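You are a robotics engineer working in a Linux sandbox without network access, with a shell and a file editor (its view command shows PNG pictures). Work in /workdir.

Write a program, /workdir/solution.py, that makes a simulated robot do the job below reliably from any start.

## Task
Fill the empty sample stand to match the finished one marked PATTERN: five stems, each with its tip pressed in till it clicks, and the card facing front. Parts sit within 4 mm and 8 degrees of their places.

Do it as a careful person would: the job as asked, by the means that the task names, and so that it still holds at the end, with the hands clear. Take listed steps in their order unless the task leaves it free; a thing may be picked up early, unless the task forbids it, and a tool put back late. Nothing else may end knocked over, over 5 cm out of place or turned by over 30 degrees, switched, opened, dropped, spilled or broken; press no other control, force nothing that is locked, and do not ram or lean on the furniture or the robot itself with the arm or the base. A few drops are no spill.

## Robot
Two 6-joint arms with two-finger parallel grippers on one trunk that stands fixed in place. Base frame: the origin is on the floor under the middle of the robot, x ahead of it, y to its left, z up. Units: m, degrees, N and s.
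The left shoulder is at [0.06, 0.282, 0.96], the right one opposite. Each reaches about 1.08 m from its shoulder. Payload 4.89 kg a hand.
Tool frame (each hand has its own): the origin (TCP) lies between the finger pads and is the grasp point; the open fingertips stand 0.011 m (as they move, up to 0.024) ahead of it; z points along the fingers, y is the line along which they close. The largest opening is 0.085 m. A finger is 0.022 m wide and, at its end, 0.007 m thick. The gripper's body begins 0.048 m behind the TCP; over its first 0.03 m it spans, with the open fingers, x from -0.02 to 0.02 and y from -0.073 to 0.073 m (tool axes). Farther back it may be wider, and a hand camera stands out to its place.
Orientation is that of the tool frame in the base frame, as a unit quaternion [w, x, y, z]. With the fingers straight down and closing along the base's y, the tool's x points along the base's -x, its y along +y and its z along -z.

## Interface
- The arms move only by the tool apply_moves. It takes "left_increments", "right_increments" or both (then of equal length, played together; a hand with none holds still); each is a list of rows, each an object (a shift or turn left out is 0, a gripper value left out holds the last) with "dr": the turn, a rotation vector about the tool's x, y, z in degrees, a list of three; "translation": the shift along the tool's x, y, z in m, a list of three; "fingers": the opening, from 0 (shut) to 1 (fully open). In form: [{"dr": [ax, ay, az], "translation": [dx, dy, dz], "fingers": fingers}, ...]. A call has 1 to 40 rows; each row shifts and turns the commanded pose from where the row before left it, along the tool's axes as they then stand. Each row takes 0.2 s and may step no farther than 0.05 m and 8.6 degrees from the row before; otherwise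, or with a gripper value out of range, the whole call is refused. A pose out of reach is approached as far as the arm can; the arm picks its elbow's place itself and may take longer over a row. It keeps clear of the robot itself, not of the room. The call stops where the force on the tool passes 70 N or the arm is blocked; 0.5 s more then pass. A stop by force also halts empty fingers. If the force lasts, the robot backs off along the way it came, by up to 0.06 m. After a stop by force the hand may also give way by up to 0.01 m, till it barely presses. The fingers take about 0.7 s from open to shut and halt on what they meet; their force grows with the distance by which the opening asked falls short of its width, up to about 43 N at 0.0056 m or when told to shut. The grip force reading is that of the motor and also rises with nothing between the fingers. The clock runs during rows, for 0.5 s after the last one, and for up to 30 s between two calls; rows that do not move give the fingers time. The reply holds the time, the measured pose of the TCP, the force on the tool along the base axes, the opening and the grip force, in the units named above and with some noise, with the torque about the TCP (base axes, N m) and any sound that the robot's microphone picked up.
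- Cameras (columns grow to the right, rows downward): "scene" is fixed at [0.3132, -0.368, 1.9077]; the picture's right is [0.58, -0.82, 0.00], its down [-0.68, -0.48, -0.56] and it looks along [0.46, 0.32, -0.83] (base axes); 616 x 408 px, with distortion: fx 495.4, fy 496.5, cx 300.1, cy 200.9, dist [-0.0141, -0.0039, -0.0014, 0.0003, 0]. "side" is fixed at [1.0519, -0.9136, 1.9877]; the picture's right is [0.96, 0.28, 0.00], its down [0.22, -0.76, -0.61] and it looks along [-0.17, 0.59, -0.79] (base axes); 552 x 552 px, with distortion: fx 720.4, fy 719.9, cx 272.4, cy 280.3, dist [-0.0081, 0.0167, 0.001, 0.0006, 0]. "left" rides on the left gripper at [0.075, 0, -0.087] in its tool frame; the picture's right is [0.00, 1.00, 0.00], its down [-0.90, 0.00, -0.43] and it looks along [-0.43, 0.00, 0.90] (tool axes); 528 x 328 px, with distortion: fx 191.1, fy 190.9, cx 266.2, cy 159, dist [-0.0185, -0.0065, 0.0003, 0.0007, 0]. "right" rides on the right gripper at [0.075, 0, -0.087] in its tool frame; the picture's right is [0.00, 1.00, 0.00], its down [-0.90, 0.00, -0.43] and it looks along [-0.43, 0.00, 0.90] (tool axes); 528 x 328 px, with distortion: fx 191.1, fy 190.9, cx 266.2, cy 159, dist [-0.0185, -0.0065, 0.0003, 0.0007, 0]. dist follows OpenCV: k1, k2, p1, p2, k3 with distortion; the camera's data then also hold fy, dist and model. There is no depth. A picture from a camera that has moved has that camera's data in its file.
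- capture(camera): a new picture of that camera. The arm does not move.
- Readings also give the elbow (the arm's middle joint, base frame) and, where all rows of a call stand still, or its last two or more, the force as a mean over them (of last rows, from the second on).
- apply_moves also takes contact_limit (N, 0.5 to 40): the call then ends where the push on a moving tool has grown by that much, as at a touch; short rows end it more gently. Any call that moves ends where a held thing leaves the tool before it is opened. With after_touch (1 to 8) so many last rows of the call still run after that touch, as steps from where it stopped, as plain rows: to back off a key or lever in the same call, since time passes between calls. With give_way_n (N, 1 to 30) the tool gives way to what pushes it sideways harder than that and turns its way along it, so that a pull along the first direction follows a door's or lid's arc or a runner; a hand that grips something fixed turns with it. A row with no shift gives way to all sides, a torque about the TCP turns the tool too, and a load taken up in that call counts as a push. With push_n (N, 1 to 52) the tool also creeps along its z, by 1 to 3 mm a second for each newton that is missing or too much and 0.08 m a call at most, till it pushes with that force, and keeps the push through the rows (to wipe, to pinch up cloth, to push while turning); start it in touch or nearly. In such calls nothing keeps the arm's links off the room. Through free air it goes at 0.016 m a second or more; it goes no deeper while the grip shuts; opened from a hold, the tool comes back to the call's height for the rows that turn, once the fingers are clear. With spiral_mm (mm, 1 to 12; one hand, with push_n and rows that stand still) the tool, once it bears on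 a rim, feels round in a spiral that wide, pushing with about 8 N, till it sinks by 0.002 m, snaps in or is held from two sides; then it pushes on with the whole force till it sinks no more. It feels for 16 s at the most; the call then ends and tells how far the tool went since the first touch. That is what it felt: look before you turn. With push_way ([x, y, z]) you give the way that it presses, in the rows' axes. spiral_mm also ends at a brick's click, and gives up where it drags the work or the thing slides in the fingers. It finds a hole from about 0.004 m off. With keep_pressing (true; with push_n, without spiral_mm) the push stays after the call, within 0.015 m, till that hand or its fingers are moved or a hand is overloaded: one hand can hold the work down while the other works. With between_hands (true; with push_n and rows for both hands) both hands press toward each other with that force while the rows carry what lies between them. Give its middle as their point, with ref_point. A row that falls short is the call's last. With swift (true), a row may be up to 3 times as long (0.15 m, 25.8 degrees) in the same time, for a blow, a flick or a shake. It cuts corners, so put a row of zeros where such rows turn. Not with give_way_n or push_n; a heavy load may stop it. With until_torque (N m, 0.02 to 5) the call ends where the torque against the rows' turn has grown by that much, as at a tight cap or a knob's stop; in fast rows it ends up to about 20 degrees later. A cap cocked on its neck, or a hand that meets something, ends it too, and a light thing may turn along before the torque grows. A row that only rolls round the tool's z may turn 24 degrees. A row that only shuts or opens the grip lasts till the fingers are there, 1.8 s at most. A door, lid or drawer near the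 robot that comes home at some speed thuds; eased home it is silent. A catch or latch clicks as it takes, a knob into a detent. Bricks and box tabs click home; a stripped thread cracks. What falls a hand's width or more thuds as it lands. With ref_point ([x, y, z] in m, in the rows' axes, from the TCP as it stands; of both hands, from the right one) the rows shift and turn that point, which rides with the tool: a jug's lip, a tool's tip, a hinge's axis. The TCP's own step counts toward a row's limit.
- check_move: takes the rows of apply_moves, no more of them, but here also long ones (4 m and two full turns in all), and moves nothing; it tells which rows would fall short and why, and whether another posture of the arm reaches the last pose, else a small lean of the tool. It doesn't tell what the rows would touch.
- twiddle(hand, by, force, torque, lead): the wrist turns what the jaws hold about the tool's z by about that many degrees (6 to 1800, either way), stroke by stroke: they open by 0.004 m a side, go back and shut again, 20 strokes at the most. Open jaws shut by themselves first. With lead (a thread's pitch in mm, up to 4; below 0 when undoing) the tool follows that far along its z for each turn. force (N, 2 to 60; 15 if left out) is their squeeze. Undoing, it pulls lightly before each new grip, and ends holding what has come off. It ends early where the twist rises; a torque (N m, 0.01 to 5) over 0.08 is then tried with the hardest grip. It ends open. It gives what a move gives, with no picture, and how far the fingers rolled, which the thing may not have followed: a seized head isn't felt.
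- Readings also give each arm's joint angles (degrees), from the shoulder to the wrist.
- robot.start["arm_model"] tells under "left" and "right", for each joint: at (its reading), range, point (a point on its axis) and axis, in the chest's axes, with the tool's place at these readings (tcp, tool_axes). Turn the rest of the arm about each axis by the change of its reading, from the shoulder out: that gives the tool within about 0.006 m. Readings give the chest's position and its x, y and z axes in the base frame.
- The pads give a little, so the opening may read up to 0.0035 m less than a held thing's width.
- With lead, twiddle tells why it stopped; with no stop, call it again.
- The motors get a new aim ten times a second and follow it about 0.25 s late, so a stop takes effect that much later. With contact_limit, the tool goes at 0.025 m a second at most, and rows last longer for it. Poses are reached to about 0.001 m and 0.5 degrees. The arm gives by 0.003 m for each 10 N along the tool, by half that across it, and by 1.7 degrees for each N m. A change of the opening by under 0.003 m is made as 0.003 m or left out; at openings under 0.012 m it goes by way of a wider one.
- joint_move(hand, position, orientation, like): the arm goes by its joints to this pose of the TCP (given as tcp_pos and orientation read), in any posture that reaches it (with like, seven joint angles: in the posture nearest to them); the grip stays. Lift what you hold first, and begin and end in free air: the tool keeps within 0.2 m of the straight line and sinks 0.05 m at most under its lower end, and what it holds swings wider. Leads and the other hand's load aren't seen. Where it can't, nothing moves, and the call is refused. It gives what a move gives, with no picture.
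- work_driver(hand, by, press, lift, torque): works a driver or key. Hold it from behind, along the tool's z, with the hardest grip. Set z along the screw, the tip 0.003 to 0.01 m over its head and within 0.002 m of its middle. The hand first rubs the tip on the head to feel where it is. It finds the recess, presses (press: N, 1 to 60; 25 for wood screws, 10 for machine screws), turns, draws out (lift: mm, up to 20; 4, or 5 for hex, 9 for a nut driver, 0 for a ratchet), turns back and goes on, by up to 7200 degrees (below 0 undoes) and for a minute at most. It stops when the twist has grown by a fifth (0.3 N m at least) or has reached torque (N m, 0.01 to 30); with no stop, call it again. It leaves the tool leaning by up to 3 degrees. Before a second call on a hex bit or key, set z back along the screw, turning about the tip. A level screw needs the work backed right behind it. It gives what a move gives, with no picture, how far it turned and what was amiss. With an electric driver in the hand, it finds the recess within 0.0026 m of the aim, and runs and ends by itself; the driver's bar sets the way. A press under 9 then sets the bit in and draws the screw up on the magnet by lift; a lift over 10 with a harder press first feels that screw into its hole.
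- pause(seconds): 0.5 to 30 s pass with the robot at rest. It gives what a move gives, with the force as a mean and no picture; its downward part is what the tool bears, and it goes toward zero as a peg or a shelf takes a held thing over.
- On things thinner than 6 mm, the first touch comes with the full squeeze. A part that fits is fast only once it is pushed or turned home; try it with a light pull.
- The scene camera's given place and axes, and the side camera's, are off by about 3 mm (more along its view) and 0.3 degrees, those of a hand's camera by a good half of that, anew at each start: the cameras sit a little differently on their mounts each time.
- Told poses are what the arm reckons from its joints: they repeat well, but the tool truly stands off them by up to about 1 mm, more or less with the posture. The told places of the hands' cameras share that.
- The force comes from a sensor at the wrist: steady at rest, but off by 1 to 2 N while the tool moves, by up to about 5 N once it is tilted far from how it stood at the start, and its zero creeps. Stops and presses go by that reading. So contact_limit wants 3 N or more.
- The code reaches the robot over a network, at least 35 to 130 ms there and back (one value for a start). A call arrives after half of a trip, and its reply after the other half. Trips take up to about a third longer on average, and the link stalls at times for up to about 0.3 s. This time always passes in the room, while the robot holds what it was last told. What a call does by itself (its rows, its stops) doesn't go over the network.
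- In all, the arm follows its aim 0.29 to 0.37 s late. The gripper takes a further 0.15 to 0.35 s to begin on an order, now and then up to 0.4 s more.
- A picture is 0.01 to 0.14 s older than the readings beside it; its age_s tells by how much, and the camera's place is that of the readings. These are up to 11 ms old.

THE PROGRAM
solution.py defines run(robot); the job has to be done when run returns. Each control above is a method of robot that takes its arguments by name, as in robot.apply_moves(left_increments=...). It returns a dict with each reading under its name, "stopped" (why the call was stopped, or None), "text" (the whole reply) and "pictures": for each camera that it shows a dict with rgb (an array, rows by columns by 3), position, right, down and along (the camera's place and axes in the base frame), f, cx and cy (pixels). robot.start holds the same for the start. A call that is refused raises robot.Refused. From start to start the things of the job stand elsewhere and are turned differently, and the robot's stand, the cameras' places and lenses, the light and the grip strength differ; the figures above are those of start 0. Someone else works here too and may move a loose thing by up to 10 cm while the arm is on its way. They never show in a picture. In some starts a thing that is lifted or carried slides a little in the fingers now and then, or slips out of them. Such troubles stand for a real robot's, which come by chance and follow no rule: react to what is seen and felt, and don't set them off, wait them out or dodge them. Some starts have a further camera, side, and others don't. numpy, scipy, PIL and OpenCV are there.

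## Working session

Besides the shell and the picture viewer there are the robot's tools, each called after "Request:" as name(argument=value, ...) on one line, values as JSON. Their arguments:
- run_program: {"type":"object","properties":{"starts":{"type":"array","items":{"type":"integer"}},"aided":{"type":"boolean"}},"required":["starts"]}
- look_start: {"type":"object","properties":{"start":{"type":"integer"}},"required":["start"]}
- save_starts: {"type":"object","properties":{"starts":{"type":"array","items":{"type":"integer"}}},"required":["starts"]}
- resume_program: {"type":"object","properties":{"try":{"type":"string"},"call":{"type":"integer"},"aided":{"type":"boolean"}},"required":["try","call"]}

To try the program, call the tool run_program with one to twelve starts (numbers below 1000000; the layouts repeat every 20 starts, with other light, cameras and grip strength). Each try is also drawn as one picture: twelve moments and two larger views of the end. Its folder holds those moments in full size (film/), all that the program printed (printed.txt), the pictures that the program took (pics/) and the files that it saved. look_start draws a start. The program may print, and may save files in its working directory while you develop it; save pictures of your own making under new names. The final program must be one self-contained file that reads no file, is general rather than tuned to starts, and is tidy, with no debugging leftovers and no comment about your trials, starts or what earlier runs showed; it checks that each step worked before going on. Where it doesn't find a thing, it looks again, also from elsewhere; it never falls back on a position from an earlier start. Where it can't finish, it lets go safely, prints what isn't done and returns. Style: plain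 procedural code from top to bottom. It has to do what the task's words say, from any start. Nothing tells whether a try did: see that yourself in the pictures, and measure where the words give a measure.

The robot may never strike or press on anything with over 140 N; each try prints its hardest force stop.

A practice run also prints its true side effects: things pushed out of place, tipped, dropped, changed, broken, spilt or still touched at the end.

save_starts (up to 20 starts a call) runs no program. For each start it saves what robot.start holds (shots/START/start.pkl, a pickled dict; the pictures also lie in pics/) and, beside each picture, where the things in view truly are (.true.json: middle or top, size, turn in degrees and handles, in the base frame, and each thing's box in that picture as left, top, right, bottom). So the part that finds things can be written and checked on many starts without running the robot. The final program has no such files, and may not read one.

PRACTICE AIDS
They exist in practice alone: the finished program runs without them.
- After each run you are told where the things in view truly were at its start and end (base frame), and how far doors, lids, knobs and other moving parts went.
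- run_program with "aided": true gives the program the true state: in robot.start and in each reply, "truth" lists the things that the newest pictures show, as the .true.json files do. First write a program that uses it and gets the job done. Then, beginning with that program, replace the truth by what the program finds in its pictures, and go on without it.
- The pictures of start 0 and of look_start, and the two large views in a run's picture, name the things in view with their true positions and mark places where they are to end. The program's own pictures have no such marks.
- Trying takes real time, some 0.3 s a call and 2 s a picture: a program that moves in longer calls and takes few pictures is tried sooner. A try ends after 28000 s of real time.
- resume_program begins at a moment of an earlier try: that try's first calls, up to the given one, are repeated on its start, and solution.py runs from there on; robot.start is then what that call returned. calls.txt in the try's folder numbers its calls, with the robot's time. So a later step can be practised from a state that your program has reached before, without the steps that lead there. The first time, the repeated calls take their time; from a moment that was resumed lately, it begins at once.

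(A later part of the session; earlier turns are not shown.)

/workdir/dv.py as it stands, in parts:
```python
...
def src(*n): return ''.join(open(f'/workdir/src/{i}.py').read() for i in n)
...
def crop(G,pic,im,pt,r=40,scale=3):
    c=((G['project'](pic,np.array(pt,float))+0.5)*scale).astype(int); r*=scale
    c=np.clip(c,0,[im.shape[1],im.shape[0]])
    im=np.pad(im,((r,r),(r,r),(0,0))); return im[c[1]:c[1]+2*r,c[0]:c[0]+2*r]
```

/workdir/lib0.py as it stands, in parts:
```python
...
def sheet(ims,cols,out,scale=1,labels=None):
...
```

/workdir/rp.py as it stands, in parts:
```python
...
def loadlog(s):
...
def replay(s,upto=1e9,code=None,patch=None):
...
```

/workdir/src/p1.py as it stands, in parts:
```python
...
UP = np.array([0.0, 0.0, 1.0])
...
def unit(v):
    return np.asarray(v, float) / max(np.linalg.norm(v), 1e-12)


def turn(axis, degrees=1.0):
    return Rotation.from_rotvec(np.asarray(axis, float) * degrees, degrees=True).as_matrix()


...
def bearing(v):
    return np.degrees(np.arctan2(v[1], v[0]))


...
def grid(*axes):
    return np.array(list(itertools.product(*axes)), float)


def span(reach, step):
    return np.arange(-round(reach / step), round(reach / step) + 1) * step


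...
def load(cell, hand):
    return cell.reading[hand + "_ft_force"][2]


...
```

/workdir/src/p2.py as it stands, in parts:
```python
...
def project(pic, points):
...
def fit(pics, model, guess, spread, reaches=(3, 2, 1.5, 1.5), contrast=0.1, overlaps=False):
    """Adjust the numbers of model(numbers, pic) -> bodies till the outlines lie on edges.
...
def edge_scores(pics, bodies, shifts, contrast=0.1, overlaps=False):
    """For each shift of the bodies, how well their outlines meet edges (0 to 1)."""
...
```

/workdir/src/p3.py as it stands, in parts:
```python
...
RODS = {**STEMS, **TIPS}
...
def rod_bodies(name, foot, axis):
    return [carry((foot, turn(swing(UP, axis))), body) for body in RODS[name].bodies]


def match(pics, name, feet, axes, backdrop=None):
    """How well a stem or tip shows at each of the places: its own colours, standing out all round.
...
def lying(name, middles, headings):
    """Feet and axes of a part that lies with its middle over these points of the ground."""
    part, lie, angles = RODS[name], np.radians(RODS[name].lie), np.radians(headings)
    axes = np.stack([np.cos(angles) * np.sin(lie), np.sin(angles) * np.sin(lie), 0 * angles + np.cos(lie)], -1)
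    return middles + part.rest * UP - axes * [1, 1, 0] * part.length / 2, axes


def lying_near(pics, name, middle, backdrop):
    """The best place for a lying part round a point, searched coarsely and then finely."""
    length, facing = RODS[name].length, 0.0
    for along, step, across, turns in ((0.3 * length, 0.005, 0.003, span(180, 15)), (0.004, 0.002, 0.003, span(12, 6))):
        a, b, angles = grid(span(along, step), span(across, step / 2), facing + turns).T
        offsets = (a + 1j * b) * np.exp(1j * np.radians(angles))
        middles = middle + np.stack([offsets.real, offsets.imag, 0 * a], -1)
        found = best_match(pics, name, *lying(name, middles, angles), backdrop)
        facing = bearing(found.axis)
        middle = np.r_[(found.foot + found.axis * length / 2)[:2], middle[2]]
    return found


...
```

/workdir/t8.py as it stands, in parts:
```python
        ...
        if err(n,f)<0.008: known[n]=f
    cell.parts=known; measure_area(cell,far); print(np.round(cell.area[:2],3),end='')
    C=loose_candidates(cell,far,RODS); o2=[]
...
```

```bash
cd /workdir && cat dv.py && ls runs | tail -20 && ls runs/019_start123 && cat runs/019_start123/notes.txt
```

```text
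import pickle,numpy as np,cv2,glob
from lib0 import sheet
import lib0
def sv(s):
    d=pickle.load(open(glob.glob(f'runs/*_start{s}/survey.pkl')[-1],'rb')); return d
def tru(s):
    st,th=lib0.load(s%20); 
    for f in glob.glob(f'runs/*_start{100+s%20}/survey.pkl'):
        d=pickle.load(open(f,'rb'))
        for t in [d['start']['truth']]+[p[4] for p in d['pics']]:
            for x in (t.get('things') if isinstance(t,dict) else t) or []: th.setdefault(x['name'],x)
    return th
def src(*n): return ''.join(open(f'/workdir/src/{i}.py').read() for i in n)
def mkcell(G,d,cal=True):
    from types import SimpleNamespace
    cell=SimpleNamespace(area=(0.70,0.77,-0.45,0.45),spots={},card_in='tip board',reading=d['start'],mounts={},lens_shift={h:np.zeros(3) for h in G['SIDE']},white={h:np.float32([200]*3) for h in G['SIDE']})
    for h in G['SIDE']:
        pose=G['measured'](cell,h); raw=d['startpics'][h]
        cell.mounts[h]=G['local'](pose,raw['position']),np.array([raw['right'],raw['down'],raw['along']])@pose[1]
    pics=[]
    for k,(tag,h,raw,r,t) in enumerate(d['pics']):
        if k==4:
            for hh in G['SIDE']: G['calibrate'](cell,hh,[p for p in pics if p.hand==hh])
            for n in G['LOOKS']: cell.spots[n],sc=G['best_spot'](pics,G['LOOKS'][n],cell.spots.values(),(0.74,0),0.55)
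            back=max(cell.spots['tip board'][0]+0.04,cell.spots['pattern'][0]+0.005)
            cell.area=(back-0.21,back+0.07,cell.spots['tip board'][1]-0.25,cell.spots['pattern'][1]+0.2)
        cell.reading=r; p=G['picture'](cell,h,raw); p.tag=tag; pics.append(p)
    return cell,pics

def logs(s,run='*'):
    return pickle.load(open(sorted(glob.glob(f'runs/{run}_start{s}/log.pkl'))[-1],'rb'))
def things(d):
    t=d.get('truth') if isinstance(d,dict) else None
    return {x['name']:x for x in ((t.get('things') if isinstance(t,dict) else t) or [])} if t else {}
def survey_data(G,s):
    """cell, near pics, survey pics, truth"""
    if s<110:
        cell,p=mkcell(G,sv(s)); return cell,p[:4],p[4:],tru(s)
    L=logs(s,'015'); st=L[0][2]; r=st; T={}; P=[]
    for n,k,d in L:
        for a,b in things(d).items(): T.setdefault(a,b)
        if n=='capture': P.append(('near' if len(P)<4 else 'far',k['camera'],d['pictures'][k['camera']],r,None))
        else: r=d
    cell,p=mkcell(G,{'start':st,'startpics':st['pictures'],'pics':P}); return cell,p[:4],p[4:],T
TN={'pink stem':'pink sample stem','white stem':'white sample stem','blue stem':'blue sample stem','gold stem':'gold sample stem','green stem':'green sample stem','flocked tip':'large flocked tip','pattern':'pattern stand','stand':'empty sample stand','card':'header card'}
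def draw(G,pic,bodies,im=None,col=(0,255,0),scale=3):
    if im is None: im=cv2.resize(pic.raw['rgb'],None,fx=scale,fy=scale,interpolation=cv2.INTER_CUBIC)
    for b in bodies:
        if ((b-pic.eye)@pic.axes[2]).min()<0.005: continue
        q=(G['project'](pic,b)+0.5)*scale-0.5
        cv2.polylines(im,[cv2.convexHull(np.round(q*16).astype(np.int32))],True,col,1,cv2.LINE_AA,4)
    return im
def crop(G,pic,im,pt,r=40,scale=3):
    c=((G['project'](pic,np.array(pt,float))+0.5)*scale).astype(int); r*=scale
    c=np.clip(c,0,[im.shape[1],im.shape[0]])
    im=np.pad(im,((r,r),(r,r),(0,0))); return im[c[1]:c[1]+2*r,c[0]:c[0]+2*r]
014_start107
014_start108
014_start109
015_start110
015_start111
015_start112
015_start113
015_start114
015_start115
015_start116
015_start117
015_start118
015_start119
016_start122
017_start122
018_start122
019_start122
019_start123
019_start126
019_start129
calls.txt
film
film.png
log.pkl
notes.txt
pics
printed.txt
solution.py
11 first pattern [0.808 0.324 -9.0] 1.9
11 first stand [0.768 0.040 0.000] 0.798
11 first tip board [0.748 -0.212 3.0] 0.924
11 first stem board [0.676 0.292 -3.0] 1.2
29 spot pattern [0.810 0.327 -8.5] 2.0 0.789
29 spot stand [0.780 0.043 0.500] 0.732 0.868
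29 spot tip board [0.761 -0.212 3.9] 0.920 0.485
29 spot stem board [0.677 0.293 -3.0] 1.2 0.881
29 standing [[pink stem 0.569] [white stem 0.652] [blue stem 0.592] [gold stem 0.539] [green stem 0.608] [lip brush 0.028] [mascara brush 0.093] [silicone tip 0.026] [flocked tip 0.511] [steel ball tip 0.426]]
29 pattern [[pink stem 0 0.417] [white stem 1 0.510] [blue stem 2 0.495] [gold stem 3 0.439] [green stem 4 0.544] [lip brush 4 0.480] [mascara brush 0 0.509] [silicone tip 1 0.792] [flocked tip 2 0.820] [steel ball tip 3 0.442]]
32 loose lip brush 0.648 [0.687 0.146 0.750] None [[lip brush 0.638] [mascara brush 0.035] [silicone tip 0.123]]
35 loose mascara brush 0.611 [0.672 -0.396 0.750] None [[mascara brush 0.612] [silicone tip 0.047]]
37 loose silicone tip 0.218 [0.596 -0.369 0.750] None [[silicone tip 0.218]]
80 sight pink stem 0.770 0.643 [0.238 -1.0 0.000] [0.230 -0.012 0.000]
83 pick pink stem left False 0.359
84 width 0.006
89 goal pink stem 0.528 0.662 [1.3 -1.2 -1.7] [-0.056 0.464 0.340] [-0.815 0.932 0.570]
89 held pink stem 1.5 0 0.704 [0.362 -0.285 0.065] [0.148 -0.409 0.000] [0.212 0.057 1.0]
89 error [-0.232 0.403 -8.8] 0.877
92 goal pink stem 0.570 0.696 [1.2 -1.3 -1.6] [-0.019 0.438 0.352] [-0.780 0.781 0.576]
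92 held pink stem 1.5 0 0.764 [0.019 -0.303 0.039] [0.189 -0.632 0.000] [-0.206 -0.204 0.102]
92 error [-0.038 0.332 -0.164] 0.578
93 lower True 1.2
97 sight white stem 0.562 0.566 [0.329 0.960 0.000] [-1.2 0.475 0.000]
100 pick white stem left False -0.541
101 width 0.006
106 goal white stem 0.596 0.622 [1.1 0.360 -1.1] [0.107 -0.042 0.107] [0.459 0.983 -0.696]
106 held white stem 1.7 0 0.782 [-0.440 0.052 -0.068] [-0.621 -1.1 -0.000] [-1.8 -0.065 0.228]
106 error [-0.572 -0.436 -10.1] 1.7
109 goal white stem 0.657 0.588 [0.632 0.172 -0.734] [0.058 0.250 0.257] [0.268 0.087 -0.687]
109 held white stem 1.6 -4 0.761 [-0.399 0.050 0.779] [0.053 1.8 -0.000] [-0.437 -0.038 0.280]
109 error [-0.675 -0.048 -0.213] 2.2
112 goal white stem 0.625 0.622 [0.960 0.355 -0.977] [0.027 0.087 0.126] [0.237 0.042 -0.528]
112 held white stem 1.6 8 0.782 [0.627 -0.306 -0.282] [-1.4 -2.2 0.000] [0.962 -0.144 -0.642]
112 error [1.4 0.532 0.100] 5.7
115 goal white stem 0.633 0.593 [1.0 0.311 -0.954] [0.085 0.214 0.186] [0.176 0.354 -0.561]
115 held white stem 1.5 0 0.742 [0.426 -0.064 -0.108] [0.460 -1.1 0.000] [-0.262 0.041 0.356]
115 error [-0.093 0.025 0.491] 1.4
116 lower True 1.4
120 sight blue stem 0.731 0.733 [1.7 0.621 0.000] [1.7 -0.379 0.000]
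123 pick blue stem left False 0.059
124 width 0.006
129 goal blue stem 0.601 0.627 [1.1 0.693 -1.0] [0.080 0.033 0.157] [0.290 0.185 -0.581]
129 held blue stem 1.3 4 0.503 [0.189 -0.166 0.150] [-0.209 -1.3 0.000] [1.3 -0.112 -1.2]
129 error [3.1 -0.740 -9.2] 2.6
132 goal blue stem 0.575 0.591 [1.3 0.698 -1.2] [0.082 0.200 0.132] [0.229 0.233 -0.504]
132 held blue stem 1.4 -4 0.694 [0.352 -0.127 -0.183] [0.351 0.282 -0.000] [-0.283 -0.025 0.179]
132 error [-0.425 -0.301 0.013] 3.6
135 goal blue stem 0.614 0.587 [0.927 0.554 -0.972] [0.071 0.210 0.172] [0.300 0.311 -0.601]
135 held blue stem 1.5 0 0.723 [-0.010 -0.015 -0.192] [-0.035 0.114 -0.000] [0.112 -0.010 0.146]
135 error [-0.622 0.730 -0.324] 0.128
138 goal blue stem 0.612 0.579 [0.917 0.601 -0.990] [0.112 0.077 0.252] [0.193 0.129 -0.394]
138 held blue stem 1.5 0 0.710 [0.034 -0.058 -0.071] [-0.450 -0.192 -0.000] [-0.000 -0.043 0.086]
138 error [-0.133 -0.664 0.508] 0.443
140 lower True 1.3
144 sight gold stem 0.640 0.651 [1.0 -0.425 0.000] [-0.480 0.569 0.000]
147 pick gold stem left False 1.1
148 width 0.006
153 goal gold stem 0.555 0.622 [1.2 0.306 -1.2] [0.135 -0.048 0.114] [0.083 0.730 -0.216]
153 held gold stem 1.5 0 0.685 [0.048 -0.101 -0.183] [0.526 1.1 -0.000] [-0.118 -0.087 1.6]
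153 error [-0.879 0.026 -6.7] 1.3
156 goal gold stem 0.576 0.565 [0.908 0.477 -0.972] [0.050 0.188 0.106] [0.053 0.707 -0.733]
156 held gold stem 1.6 0 0.751 [-0.126 -0.018 0.158] [-0.100 -0.238 -0.000] [-0.011 -0.045 -0.200]
156 error [0.209 0.383 -0.075] 0.239
159 goal gold stem 0.501 0.591 [1.3 0.523 -1.3] [0.033 0.192 0.108] [0.199 0.592 -0.265]
159 held gold stem 1.6 0 0.749 [-0.019 -0.028 0.050] [-0.272 -0.185 -0.000] [-0.024 -0.028 -0.051]
159 error [-0.044 0.194 -0.332] 0.513
160 lower True 9.8
163 goal gold stem 0.585 0.570 [0.963 0.304 -0.978] [0.062 0.187 0.118] [0.211 0.937 -0.790]
163 held gold stem 1.6 0 0.768 [-0.019 -0.076 -0.001] [0.340 0.876 -0.000] [0.000 -0.069 -0.001]
163 error [1.1 0.053 -1.3] 0.726
166 goal gold stem 0.590 0.582 [1.1 0.488 -1.0] [0.091 0.158 0.183] [0.240 0.744 -0.682]
166 held gold stem 1.6 0 0.764 [0.092 0.016 -0.189] [-0.098 -0.045 -0.000] [0.053 0.041 0.199]
166 error [-0.056 0.148 0.373] 0.105
167 lower True 0.835
171 sight green stem 0.580 0.635 [0.863 0.176 0.000] [-0.637 0.176 0.000]
174 pick green stem left False -0.241
175 width 0.006
180 goal green stem 0.587 0.604 [0.978 0.210 -1.1] [0.097 -0.019 0.143] [0.251 1.4 -0.555]
180 held green stem 1.5 0 0.614 [-0.073 -0.016 0.065] [0.048 0.263 0.000] [-0.784 -0.027 0.517]
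180 error [-0.634 0.238 -9.1] 0.283
183 goal green stem 0.519 0.570 [1.2 0.365 -1.3] [0.130 0.211 0.153] [0.041 0.771 0.142]
183 held green stem 1.5 0 0.639 [0.055 -0.130 0.817] [-0.431 -0.401 -0.000] [0.040 -0.102 0.185]
183 error [0.223 -0.317 -0.019] 0.402
184 lower True 1.1
189 sight mascara brush 0.780 0.593 [1.4 -0.263 2.9] [1.7 -1.3 0.000]
192 pick mascara brush right True -1.5
194 width 0.010
199 goal mascara brush 0.390 0.754 [0.564 -0.559 -0.291] [0.345 0.099 0.000] [-0.357 0.798 0.575]
199 held mascara brush 1.5 4 0.477 [0.005 0.001 -0.777] [-0.603 -1.7 0.000] [1.7 -0.004 -2.6]
199 error [2.5 1.5 -8.6] 3.7
202 goal mascara brush 0.293 0.715 [0.892 -0.385 -0.451] [0.105 -0.144 0.000] [-0.512 0.441 0.320]
202 held mascara brush 1.6 -4 0.686 [-0.046 -0.122 -0.216] [-0.432 0.247 -0.000] [-1.4 -0.060 1.2]
202 error [-0.108 -0.642 -0.854] 3.6
205 goal mascara brush 0.374 0.694 [0.927 -0.303 0.153] [-0.153 -0.148 0.000] [-0.616 0.634 -0.225]
205 held mascara brush 1.6 0 0.696 [0.234 -0.201 0.406] [-0.250 -0.656 0.000] [-0.304 -0.298 -0.286]
205 error [-0.718 -0.144 0.284] 0.872
208 goal mascara brush 0.347 0.732 [1.1 -1.1 0.688] [0.015 0.004 0.000] [-0.975 0.676 -0.433]
208 held mascara brush 1.6 0 0.802 [-0.438 -0.792 -0.593] [-0.682 -0.223 -0.000] [-0.379 -0.266 -0.214]
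208 error [-0.010 0.963 0.606] 0.862
210 press 0.100 8.8 None
211 press 0.100 7.8 None
212 press 0.300 6.7 None
213 press 1.2 5.7 None
214 press 2.1 5.0 None
215 press 3.3 4.4 None
216 press 3.8 4.1 None
217 press 5.6 3.6 None
218 press 6.7 3.2 None
219 press 7.5 2.2 None
220 press 8.6 1.7 None
221 press 9.9 1.2 None
222 press 8.6 -1.7 snap
227 sight flocked tip 0.399 0.245 [-0.179 -0.592 0.000] [-1.7 -1.6 0.000]
230 pick flocked tip right False -0.069
231 width 0.011
236 goal flocked tip 0.481 0.589 [0.776 0.305 -0.552] [-0.087 -0.246 0.000] [-0.056 0.356 -0.346]
236 held flocked tip 0.745 0 0.528 [-0.325 0.810 -0.710] [1.2 0.978 -0.000] [-4.3 0.797 3.2]
236 error [-2.5 -5.3 -8.6] 1.7
239 goal flocked tip 0.371 0.587 [0.046 -0.607 -0.806] [-0.072 -0.170 0.000] [-0.141 0.069 -0.171]
239 held flocked tip 1.2 0 0.768 [-0.802 -0.019 -0.083] [-0.037 2.3 0.000] [0.481 0.558 -0.316]
239 error [1.0 0.203 -0.433] 2.4
242 goal flocked tip 0.371 0.582 [-0.202 -0.657 -0.798] [0.043 -0.019 0.000] [-0.029 0.249 -0.271]
242 held flocked tip 1.2 0 0.792 [-0.175 0.054 0.185] [0.049 0.492 0.000] [-0.065 0.150 -0.207]
242 error [0.390 -0.150 -0.224] 0.652
245 goal flocked tip 0.373 0.606 [0.288 -0.623 -0.329] [0.170 0.045 0.000] [-0.329 0.086 -0.532]
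245 held flocked tip 1.1 0 0.691 [-0.153 -0.231 0.104] [-0.233 0.322 -0.000] [0.133 -0.062 -0.258]
245 error [0.109 0.045 0.516] 0.228
246 press 0.200 8.1 None
247 press 1.4 7.0 None
248 press 2.0 6.5 None
249 press 3.5 5.6 None
250 press 4.5 5.3 None
251 press 5.8 5.0 None
252 press 6.7 4.2 None
253 press 7.6 3.8 None
254 press 8.8 3.2 None
255 press 10.0 2.7 None
256 press 7.5 0.108 snap
261 sight steel ball tip 0.445 0.716 [0.974 -1.2 0.000] [2.5 0.294 0.000]
264 pick steel ball tip right False -0.069
265 width 0.012
270 goal steel ball tip 0.384 0.521 [-0.297 -1.3 -0.739] [0.121 -0.050 -0.000] [-0.020 0.114 -0.193]
270 held steel ball tip 0.701 0 0.777 [0.322 -0.605 0.601] [-0.312 -0.391 -0.000] [-0.359 -0.653 0.810]
270 error [0.645 -0.838 -8.3] 0.240
273 goal steel ball tip 0.346 0.594 [-0.315 -0.207 -0.650] [0.029 0.044 0.000] [-0.104 0.151 -0.337]
273 held steel ball tip 0.717 0 0.340 [0.157 0.034 -0.635] [0.050 -0.128 0.000] [1.7 -0.094 8.5]
273 error [-3.0 -3.1 7.8] 0.323
276 goal steel ball tip 0.366 0.546 [1.1 0.331 -0.596] [0.068 0.121 0.000] [0.452 0.456 -0.115]
276 held steel ball tip 0.642 0 0.333 [0.376 0.557 -1.0] [-0.398 -0.114 -0.000] [1.0 0.104 6.9]
276 error [-2.7 -3.1 5.6] 0.219
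279 goal steel ball tip 0.343 0.538 [-0.567 0.012 -0.464] [-0.089 0.015 0.000] [-0.075 0.137 -0.209]
279 held steel ball tip 0.614 0 0.355 [-0.494 -0.439 -0.016] [0.924 -0.023 -0.000] [2.1 0.040 6.1]
279 error [-1.5 -0.313 6.2] 0.701
281 press 0.100 8.6 None
282 press 0.300 7.6 None
283 press 0.700 6.3 None
284 press 0.700 4.3 None
285 press 0.500 3.4 None
286 press 0.500 2.5 None
287 press 0.500 1.6 None
288 press 0.600 0.409 None
289 press 0.400 -0.891 None
290 press 0.200 -1.8 None
291 press 0.400 -3.8 None
292 press 0.500 -5.1 None
295 goal steel ball tip 0.404 0.565 [1.3 0.506 -0.380] [-0.176 0.075 -0.000] [0.173 0.473 -0.197]
295 held steel ball tip 0.661 12 0.306 [-0.203 0.036 -0.623] [0.431 -0.383 -0.000] [9.5 0.158 2.9]
295 error [4.3 2.5 9.0] 11.4
298 goal steel ball tip 0.317 0.503 [0.587 0.655 -0.161] [0.187 0.113 0.000] [0.005 0.319 -0.295]
298 held steel ball tip 0.664 12 0.312 [-0.056 0.775 -0.214] [0.533 -0.361 -0.000] [10.6 0.578 2.0]
298 error [4.1 3.4 9.6] 11.7
301 goal steel ball tip 0.227 0.578 [0.768 -0.187 -0.179] [-0.015 0.092 0.000] [-0.268 0.251 -0.331]
301 held steel ball tip 0.647 4 0.271 [0.073 0.373 0.134] [0.273 0.865 -0.000] [-3.2 0.206 -4.3]
301 error [1.9 2.0 -5.2] 4.3
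304 goal steel ball tip 0.256 0.541 [0.561 0.722 -0.025] [0.039 0.052 0.000] [-0.106 0.425 -0.455]
304 held steel ball tip 0.677 8 0.413 [-0.038 0.067 -0.838] [0.602 1.1 -0.000] [10.9 0.069 -1.2]
304 error [3.6 3.5 10.0] 8.5
306 press 0.400 9.1 None
307 press 0.800 8.0 None
308 press 0.400 5.9 None
309 press 0.600 4.7 None
310 press 1.0 3.8 None
311 press 0.500 2.8 None
312 press 0.300 1.8 None
313 press 0.300 -0.495 None
314 press 0.100 -1.4 None
315 press 0.200 -2.5 None
316 press 0.100 -3.7 None
317 press 0.200 -4.6 None
320 goal steel ball tip 0.280 0.588 [0.567 -0.062 0.674] [-0.166 -0.027 0.000] [-0.353 0.433 -0.955]
320 held steel ball tip 0.599 8 0.244 [0.062 0.310 -0.389] [-0.218 0.085 -0.000] [10.6 0.189 -3.5]
320 error [2.9 4.2 10.1] 8.0
320 SETBACK the steel ball tip has turned too far in the fingers
320 END real 244.3 cpu 27.1 sim 568.2
```

View /workdir/start0/pics/000_scene.png

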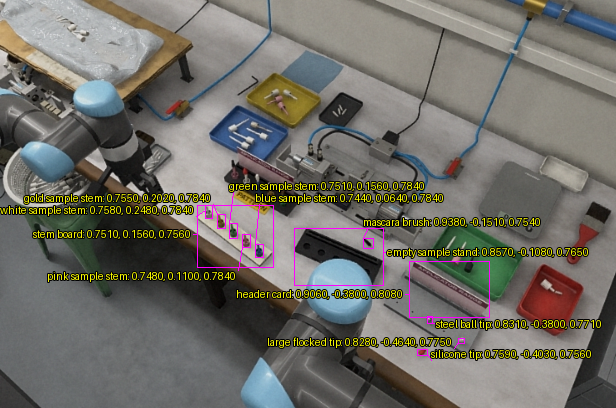

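```bash
cd /workdir && for s in 122 126 129; do echo == $s; grep -v -E "^[0-9]+ (first|spot|press) " runs/019_start$s/notes.txt | awk '{print substr($0,1,150)}' | grep -E "lower|loose|standing|SETBACK|END|pick|width" ; done; cat > t12.py <<'E'
from rp import *
G=replay(123,275)
S=[x for x in G['SKETCH'] if x[1]=='held' and x[0] in (199,208,236,245,270,273)]
sheet([x[2][::-1,::-1] for x in S],4,'v/a.png',1,['%d %s'%x[:2] for x in S])
E
python3 t12.py
```

```text
== 122
29 standing [[pink stem 0.553] [white stem 0.649] [blue stem 0.591] [gold stem 0.596] [green stem 0.623] [lip brush 0.023] [mascara brush 0.103] [sili
31 loose lip brush 0.623 [0.685 -0.464 0.750] None [[lip brush 0.640] [mascara brush 0.078]]
33 loose mascara brush 0.251 [0.521 -0.078 0.750] None [[mascara brush 0.652]]
39 pick pink stem left False -0.241
40 width 0.006
49 lower True -0.094
56 pick white stem left False 0.559
57 width 0.006
73 lower True 0.972
80 pick blue stem left False 0.159
81 width 0.006
97 lower True 9.9
104 lower True 0.808
111 pick gold stem left False -0.141
112 width 0.006
124 lower True 0.797
131 pick green stem left False 0.359
132 width 0.006
147 lower True 0.638
155 pick mascara brush right True -0.592
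157 width 0.009
278 SETBACK the mascara brush would not go in
278 END real 189.1 cpu 18.7 sim 423.2
== 126
29 standing [[pink stem 0.617] [white stem 0.760] [blue stem 0.580] [gold stem 0.442] [green stem 0.554] [lip brush 0.031] [mascara brush 0.105] [sili
31 loose mascara brush 0.763 [0.747 -0.291 0.750] None [[lip brush 0.074] [mascara brush 0.761]]
33 loose lip brush 0.601 [0.750 -0.139 0.750] None [[lip brush 0.657]]
39 pick pink stem left False 0.159
40 width 0.006
56 lower True 0.472
63 pick white stem left False 0.359
64 width 0.006
76 lower True 9.3
83 lower True 9.8
87 lower True 9.7
91 lower True 9.6
92 SETBACK the white stem would not go in
92 END real 74.0 cpu 12.3 sim 163.6
== 129
29 standing [[pink stem 0.555] [white stem 0.627] [blue stem 0.508] [gold stem 0.514] [green stem 0.558] [lip brush 0.034] [mascara brush 0.091] [sili
31 loose mascara brush 0.694 [0.654 0.010 0.750] None [[lip brush 0.077] [mascara brush 0.780] [silicone tip 0.079] [flocked tip 0.247]]
33 loose flocked tip 0.672 [0.666 -0.382 0.750] None [[lip brush 0.081] [silicone tip 0.086] [flocked tip 0.687]]
35 loose lip brush 0.632 [0.652 -0.317 0.750] None [[lip brush 0.684] [silicone tip 0.140]]
37 loose silicone tip 0.540 [0.692 -0.441 0.750] None [[silicone tip 0.689]]
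43 pick pink stem left False 0.259
44 width 0.006
59 lower True 9.7
72 lower True 9.4
79 lower True 1.1
86 pick white stem left False 0.759
87 width 0.006
103 lower True 10.7
117 lower True 11.0
124 lower True 10.7
131 lower True 1.4
138 pick blue stem left False 0.259
139 width 0.006
154 lower True 10.1
167 lower True 10.4
181 lower True 10.2
185 lower True 10.1
186 SETBACK the blue stem would not go in
186 END real 135.5 cpu 21.5 sim 274.4
replay stops at 275
```

View /workdir/v/a.png

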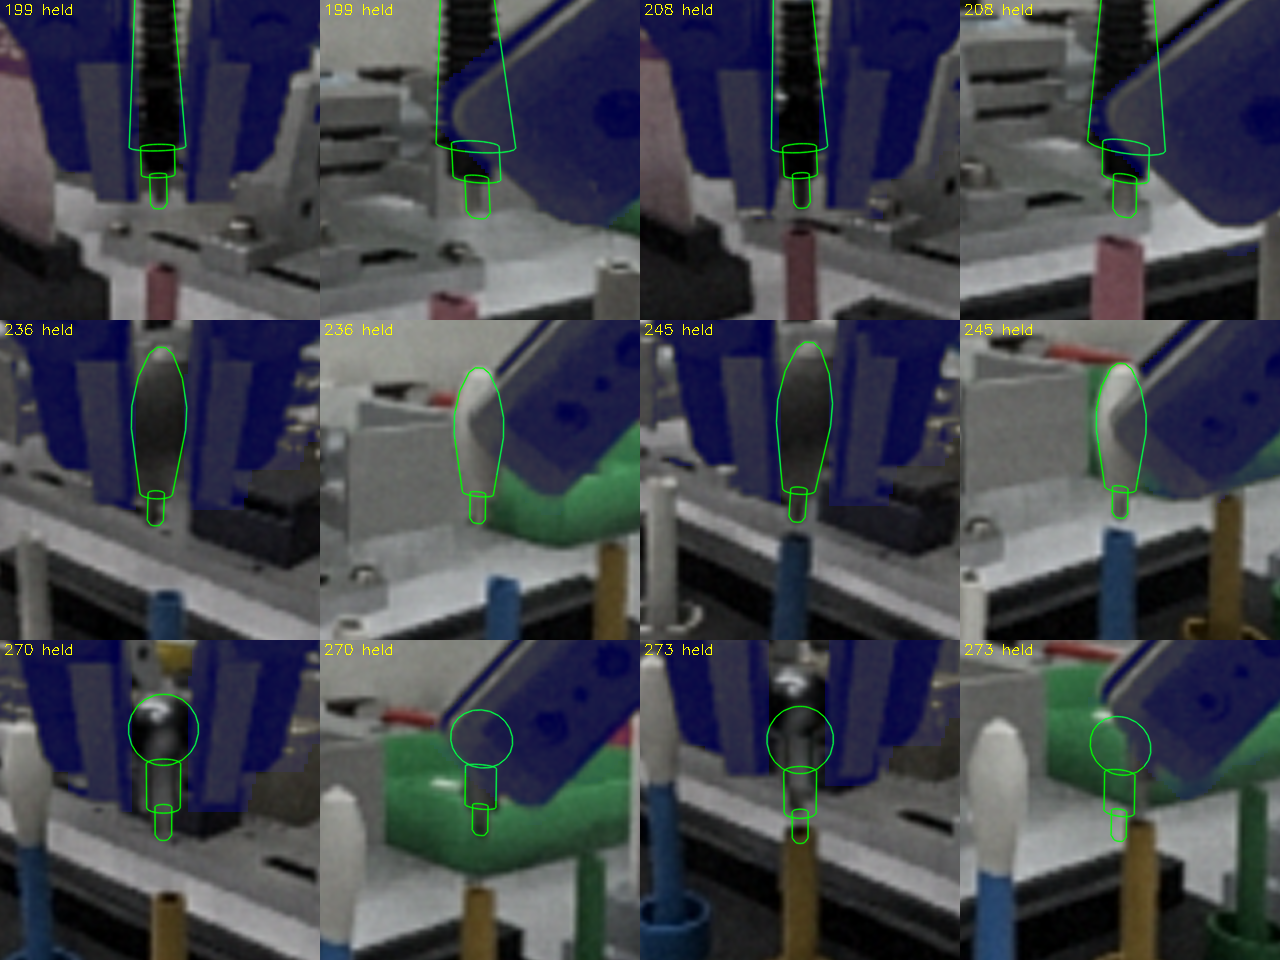

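```bash
cd /workdir && grep -E "^1[5-8][0-9] " runs/019_start129/notes.txt | tail -14; cat > t12.py <<'E'
from rp import *
G=replay(129,186)
S=[x for x in G['SKETCH'] if x[0] in (153,184)]
L=loadlog(129)
ims=[]
for x in S:
    ims.append((255*(x[2][::-1,::-1]/255.)**0.5).astype(np.uint8))
sheet(ims,4,'v/a.png',1,['%d %s'%x[:2] for x in S])
fs=[p['file'] for i in (183,184) for p in L[i][2]['pictures'].values()]
print(fs)
im=np.hstack([cv2.imread(f)[::-1,::-1] for f in fs]); im=(255*(im/255.)**0.55).astype(np.uint8)
cv2.imwrite('v/b.png',cv2.resize(im,None,fx=1.5,fy=1.5,interpolation=cv2.INTER_CUBIC))
E
python3 t12.py
```

```text
173 error [-0.457 0.188 0.691] 0.277
176 goal blue stem 0.710 0.559 [0.216 -0.481 -0.275] [0.100 0.302 0.250] [0.694 2.0 -0.882]
176 held blue stem 1.2 0 0.587 [-0.198 -0.015 0.229] [-0.347 -0.376 -0.000] [0.014 -0.042 -0.304]
176 error [0.169 -0.619 0.069] 0.272
179 goal blue stem 0.696 0.551 [0.301 -0.548 -0.275] [0.102 0.268 0.245] [0.410 1.9 -0.870]
179 held blue stem 1.2 0 0.621 [0.127 0.038 -0.207] [-1.1 0.557 0.000] [0.026 0.063 0.232]
179 error [-0.611 0.681 -0.017] 1.3
181 lower True 10.2
184 goal blue stem 0.723 0.568 [0.224 -0.544 -0.209] [0.098 0.389 0.189] [0.367 2.1 -0.757]
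184 held blue stem 1.3 0 0.605 [0.169 -0.044 0.028] [-0.300 -0.567 0.000] [-0.159 -0.013 0.077]
184 error [0.043 -0.214 0.102] 0.693
185 lower True 10.1
186 SETBACK the blue stem would not go in
186 END real 135.5 cpu 21.5 sim 274.4
replay stops at 186
['runs/019_start129/pics/212_left.png', 'runs/019_start129/pics/213_right.png']
```

View /workdir/v/a.png

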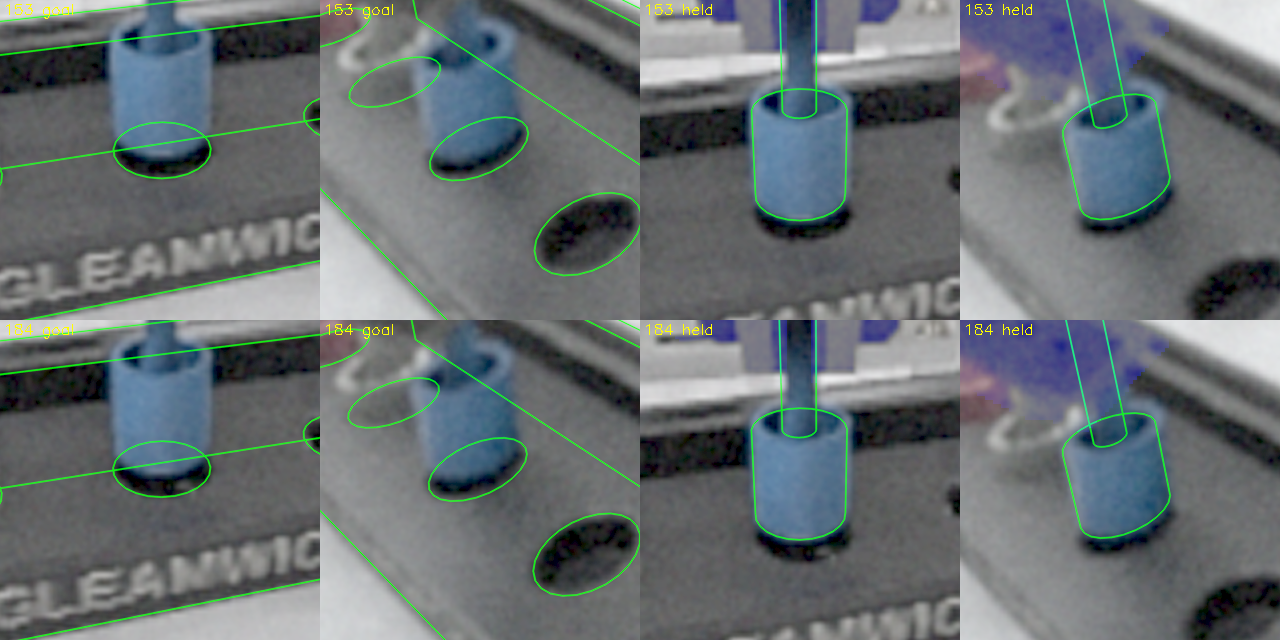

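View /workdir/v/b.png

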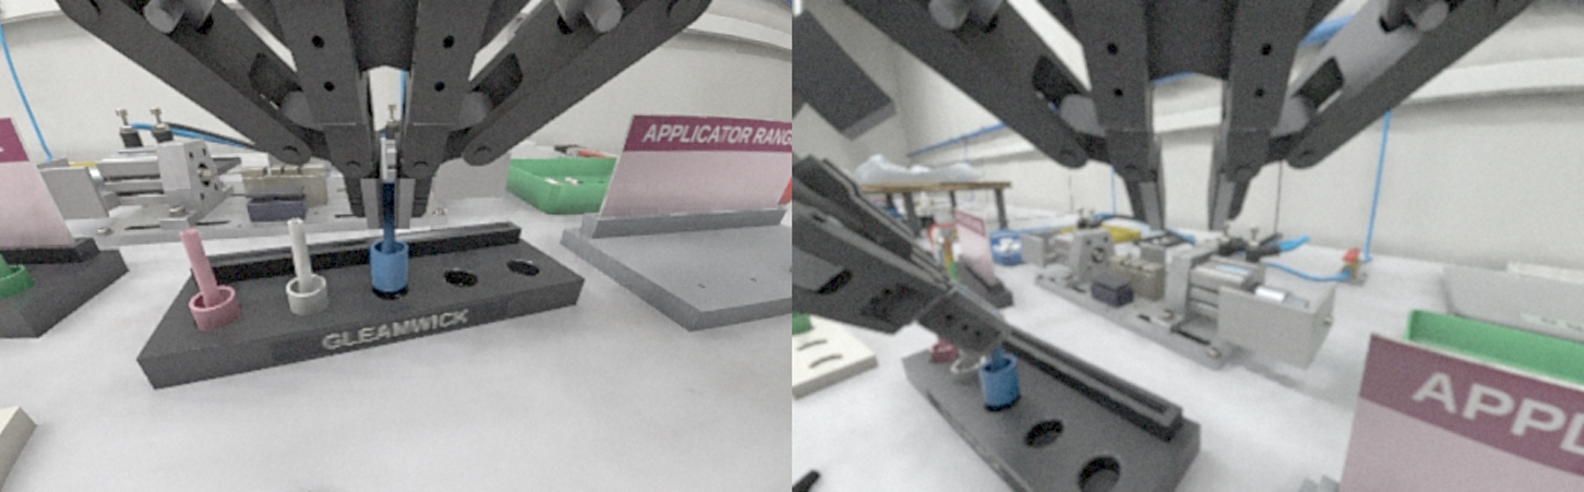

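```bash
cd /workdir && cat > t12.py <<'E'
from rp import *
ims=[];tags=[]
for s,upto in ((122,156),(123,193),(126,36),(129,40)):
    def patch(G):
        ln=G['lying_near']; 
        def f(pics,name,middle,bd):
            r=ln(pics,name,middle,bd)
            if len(pics)==1 and r.score>0.2 and len(G['REC'].log)>30:
                p=pics[0]; im=cv2.resize(p.raw['rgb'],None,fx=4,fy=4,interpolation=cv2.INTER_CUBIC)
                for q,c in ((r.foot,(255,0,0)),(r.foot+r.axis*G['RODS'][name].length,(0,255,0))):
                    for sg in (-1,1):
                        z=(G['project'](p,q+sg*0.009*np.cross(r.axis,G['UP']))+.5)*4-.5; cv2.circle(im,tuple(int(v) for v in z),3,c,-1)
                big=cv2.resize(p.mask,None,fx=4,fy=4,interpolation=cv2.INTER_NEAREST); im[...,2]=np.where(big>0.5,im[...,2],255)
                ims.append(crop(G,p,im,r.foot+r.axis*0.017,38,4)); tags.append('%d %d %s %.2f'%(s,len(G['REC'].log),name[:6],r.score))
            return r
        G['lying_near']=f
    replay(s,upto,patch=patch)
print(len(ims)); sheet(ims[:15],5,'v/a.png',1,tags)
E
python3 t12.py
```

```text
replay stops at 156
replay stops at 193
replay stops at 36
replay stops at 40
14
```

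View /workdir/v/a.png

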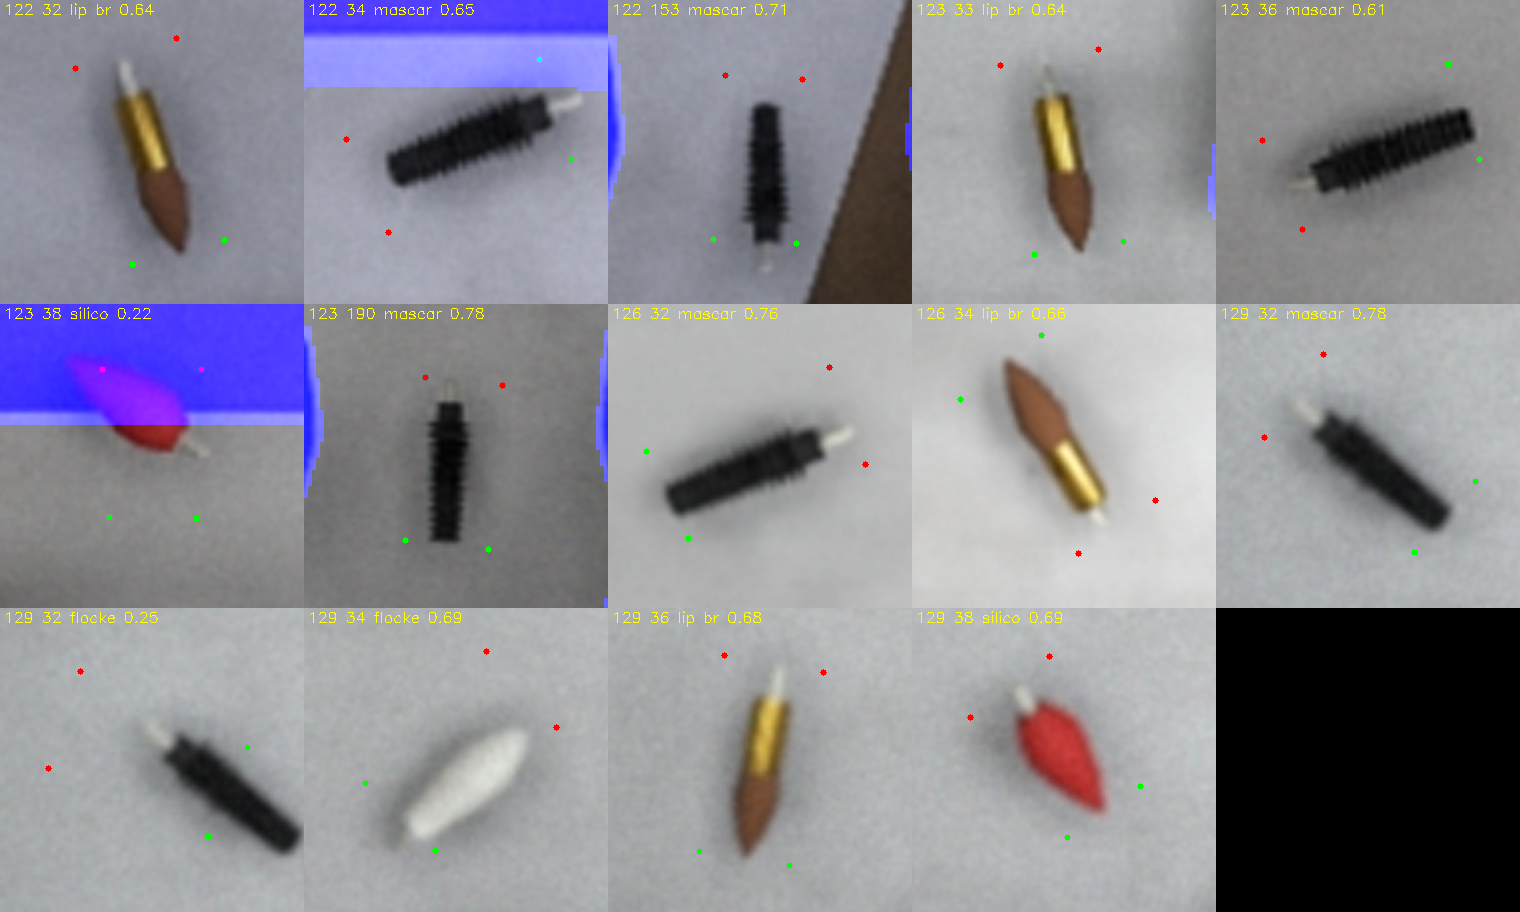

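```bash
cd /workdir && cat t8.py | head -40; cat > t13.py <<'E'
from rp import *
from types import SimpleNamespace
data=[]
for s,upto in ((122,156),(123,193),(126,36),(129,40)):
    def patch(G):
        ln=G['lying_near']; 
        def f(pics,name,middle,bd):
            r=ln(pics,name,middle,bd)
            if len(pics)==1 and r.score>0.3 and len(G['REC'].log)>30: data.append((s,len(G['REC'].log),name,pics[0],r.foot.copy(),r.axis.copy(),middle))
            return r
        G['lying_near']=f
        ma=G['measure_area']
        def g(cell,pics):
            a=cell.area; ma(cell,pics); print(s,np.array(a),np.array(cell.area))
        G['measure_area']=g
    G=replay(s,upto,patch=patch)
pickle.dump(data,open('lying.pkl','wb'))
E
python3 t13.py
cat > t14.py <<'E'
from rp import *
exec(src('p1','p2','p3','p4'))
for s,i,name,pic,foot,axis,mid in pickle.load(open('lying.pkl','rb')):
    pic.mask[:]=1
    part=RODS[name]; middle=np.r_[(foot+axis*part.length/2)[:2],mid[2]]
    out=[]
    for flip in (0,180):
        ang=bearing(axis)+flip
        def model(n,_=None):
            f,a=lying(name,(middle+[n[0],n[1],0])[None],np.array([ang+n[2]])); return rod_bodies(name,f[0],a[0])
        sh=grid(span(0.009,0.001),span(0.002,0.001),[0])@turn(UP,ang).T
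        sc=[edge_scores([pic],model([0,0,d]),sh) for d in (-6,-3,0,3,6)]
        a,b=np.unravel_index(np.argmax(sc),np.shape(sc))
        n,sup=fit([pic],model,[*sh[b][:2],(a-2)*3],(0.001,0.001,3),(2,1.5,1.5))
        f,ax=lying(name,(middle+[n[0],n[1],0])[None],np.array([ang+n[2]]))
        out+=[sup,edge_scores([pic],model(n),np.zeros((1,3)))[0],match([pic],name,f,ax)[0]]
    print(s,i,name,np.array(out[:3]),np.array(out[3:]))
E
python3 t14.py
```

```text
from dv import *
import time,sys
exec(src('p1','p2','p3'))
np.set_printoptions(precision=2,suppress=True,linewidth=200)
SP=pickle.load(open('v/spots.pkl','rb')); ims=[]; lab=[]
for s in map(int,sys.argv[1:]):
    cell,near,far,T=survey_data(globals(),s); cell.spots=SP[s]; t=time.time(); T={**tru(s),**T}
    S=find_standing(cell,far); out=[]; known={}
    err=lambda n,f: np.linalg.norm(f.foot+f.axis*RODS[n].length/2-T[TN.get(n,n)]['centre'])
    for n,f in S.items():
        if err(n,f)<0.008: known[n]=f
    cell.parts=known; measure_area(cell,far); print(np.round(cell.area[:2],3),end='')
    C=loose_candidates(cell,far,RODS); o2=[]
    e2=lambda n,p: np.linalg.norm((p-T[TN.get(n,n)]['centre'])[:2])
    for n in RODS:
        L=[c for c in C if c[1]==n]; good=[c[0] for c in L if e2(n,c[2])<0.008]
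        bad=[c for c in L if min(e2(m,c[2]) for m in RODS if m not in known)>0.025]
        o2.append('%s %s/%.2f'%(n[:2],'    ' if n in known else '%.2f'%max(good+[0]),bad[0][0]))
        m=bad[0][2]
        p=max(far,key=lambda p:(sample(p.mask,project(p,m[None]))[0]>0.99)/np.linalg.norm(p.eye-m))
        if bad[0][0]>0.25: ims.append(crop(globals(),p,draw(globals(),p,[m+block((-1,1),(-1,1),[0])]),m,25)); lab.append('%s %.2f %d'%(n[:2],bad[0][0],s))
    print(s,*o2,round(time.time()-t,1),sep='|')
sheet(ims[:48],12,'v/a%s.png'%sys.argv[1],1,lab)
122 [ 0.522  0.802 -0.534  0.444] [ 0.508  0.766 -0.534  0.444]
replay stops at 156
123 [ 0.603  0.883 -0.462  0.524] [ 0.601  0.873 -0.462  0.524]
replay stops at 193
126 [ 0.703  0.983 -0.478  0.532] [ 0.701  0.973 -0.478  0.532]
replay stops at 36
129 [ 0.595  0.875 -0.526  0.484] [ 0.601  0.873 -0.526  0.484]
replay stops at 40
122 32 lip brush [0.873 0.88  0.677] [0.5   0.831 0.429]
122 34 mascara brush [0.463 0.754 0.595] [0.599 0.857 0.654]
122 153 mascara brush [0.571 0.805 0.541] [0.74  0.849 0.538]
123 33 lip brush [0.879 0.836 0.736] [0.592 0.826 0.465]
123 36 mascara brush [0.456 0.811 0.591] [0.467 0.717 0.606]
123 190 mascara brush [0.673 0.842 0.549] [0.503 0.752 0.519]
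126 32 mascara brush [0.455 0.828 0.778] [0.409 0.744 0.743]
126 34 lip brush [0.885 0.794 0.785] [0.502 0.721 0.538]
129 32 mascara brush [0.422 0.822 0.794] [0.498 0.787 0.718]
129 34 flocked tip [0.306 0.426 0.521] [0.328 0.359 0.586]
129 36 lip brush [0.895 0.794 0.74 ] [0.557 0.763 0.476]
129 38 silicone tip [0.818 0.803 0.793] [0.552 0.707 0.608]
```

```bash
cd /workdir && cat > t14.py <<'E'
from rp import *
exec(src('p1','p2','p3','p4'))
ims=[];tags=[]
for s,i,name,pic,foot,axis,mid in pickle.load(open('lying.pkl','rb')):
    if (s,i) not in ((122,153),(123,190),(126,32),(129,32),(129,34),(129,38),(129,36)): continue
    pic.mask[:]=1
    part=RODS[name]; middle=np.r_[(foot+axis*part.length/2)[:2],mid[2]]
    flip=180*((s,i) in ((122,153),(129,34)))
    ang=bearing(axis)+flip
    def model(n,_=None):
        f,a=lying(name,(middle+[n[0],n[1],0])[None],np.array([ang+n[2]])); return rod_bodies(name,f[0],a[0])
    sh=grid(span(0.009,0.001),span(0.002,0.001),[0])@turn(UP,ang).T
    sc=[edge_scores([pic],model([0,0,d]),sh) for d in (-6,-3,0,3,6)]
    a,b=np.unravel_index(np.argmax(sc),np.shape(sc))
    n,sup=fit([pic],model,[*sh[b][:2],(a-2)*3],(0.001,0.001,3),(2,1.5,1.5))
    f,ax=lying(name,(middle+[n[0],n[1],0])[None],np.array([ang+n[2]])); f=f[0];ax=ax[0]
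    side=unit(np.cross(ax,f-pic.eye))
    H,W=np.meshgrid(np.arange(-4,42,1/14)/1000,np.arange(-7.5,7.5,1/14)/1000,indexing='ij')
    px=project(pic,f+H[...,None]*ax+W[...,None]*side).astype(np.float32)
    im=cv2.remap(pic.raw['rgb'],px[...,0],px[...,1],cv2.INTER_CUBIC)
    for h,r in zip(part.heights,part.radii):
        for sg in (-1,1): cv2.circle(im,(int((sg*r*1000+7.5)*14),int((h*1000+4)*14)),1,(0,255,0),-1)
    for h in range(0,41,5): cv2.line(im,(0,(h+4)*14),(10,(h+4)*14),(255,255,0))
    ims.append(im); print(s,i,name,np.degrees(np.arccos(unit(f-pic.eye)@ax)))
cv2.imwrite('v/a.png',np.hstack(ims)[...,::-1])
E
python3 t14.py
```

```text
122 153 mascara brush 83.86208134235743
123 190 mascara brush 101.42938410228798
126 32 mascara brush 89.51741023664798
129 32 mascara brush 87.15554758635759
129 34 flocked tip 102.50704868437978
129 36 lip brush 90.27490494557075
129 38 silicone tip 73.06978781278085
```

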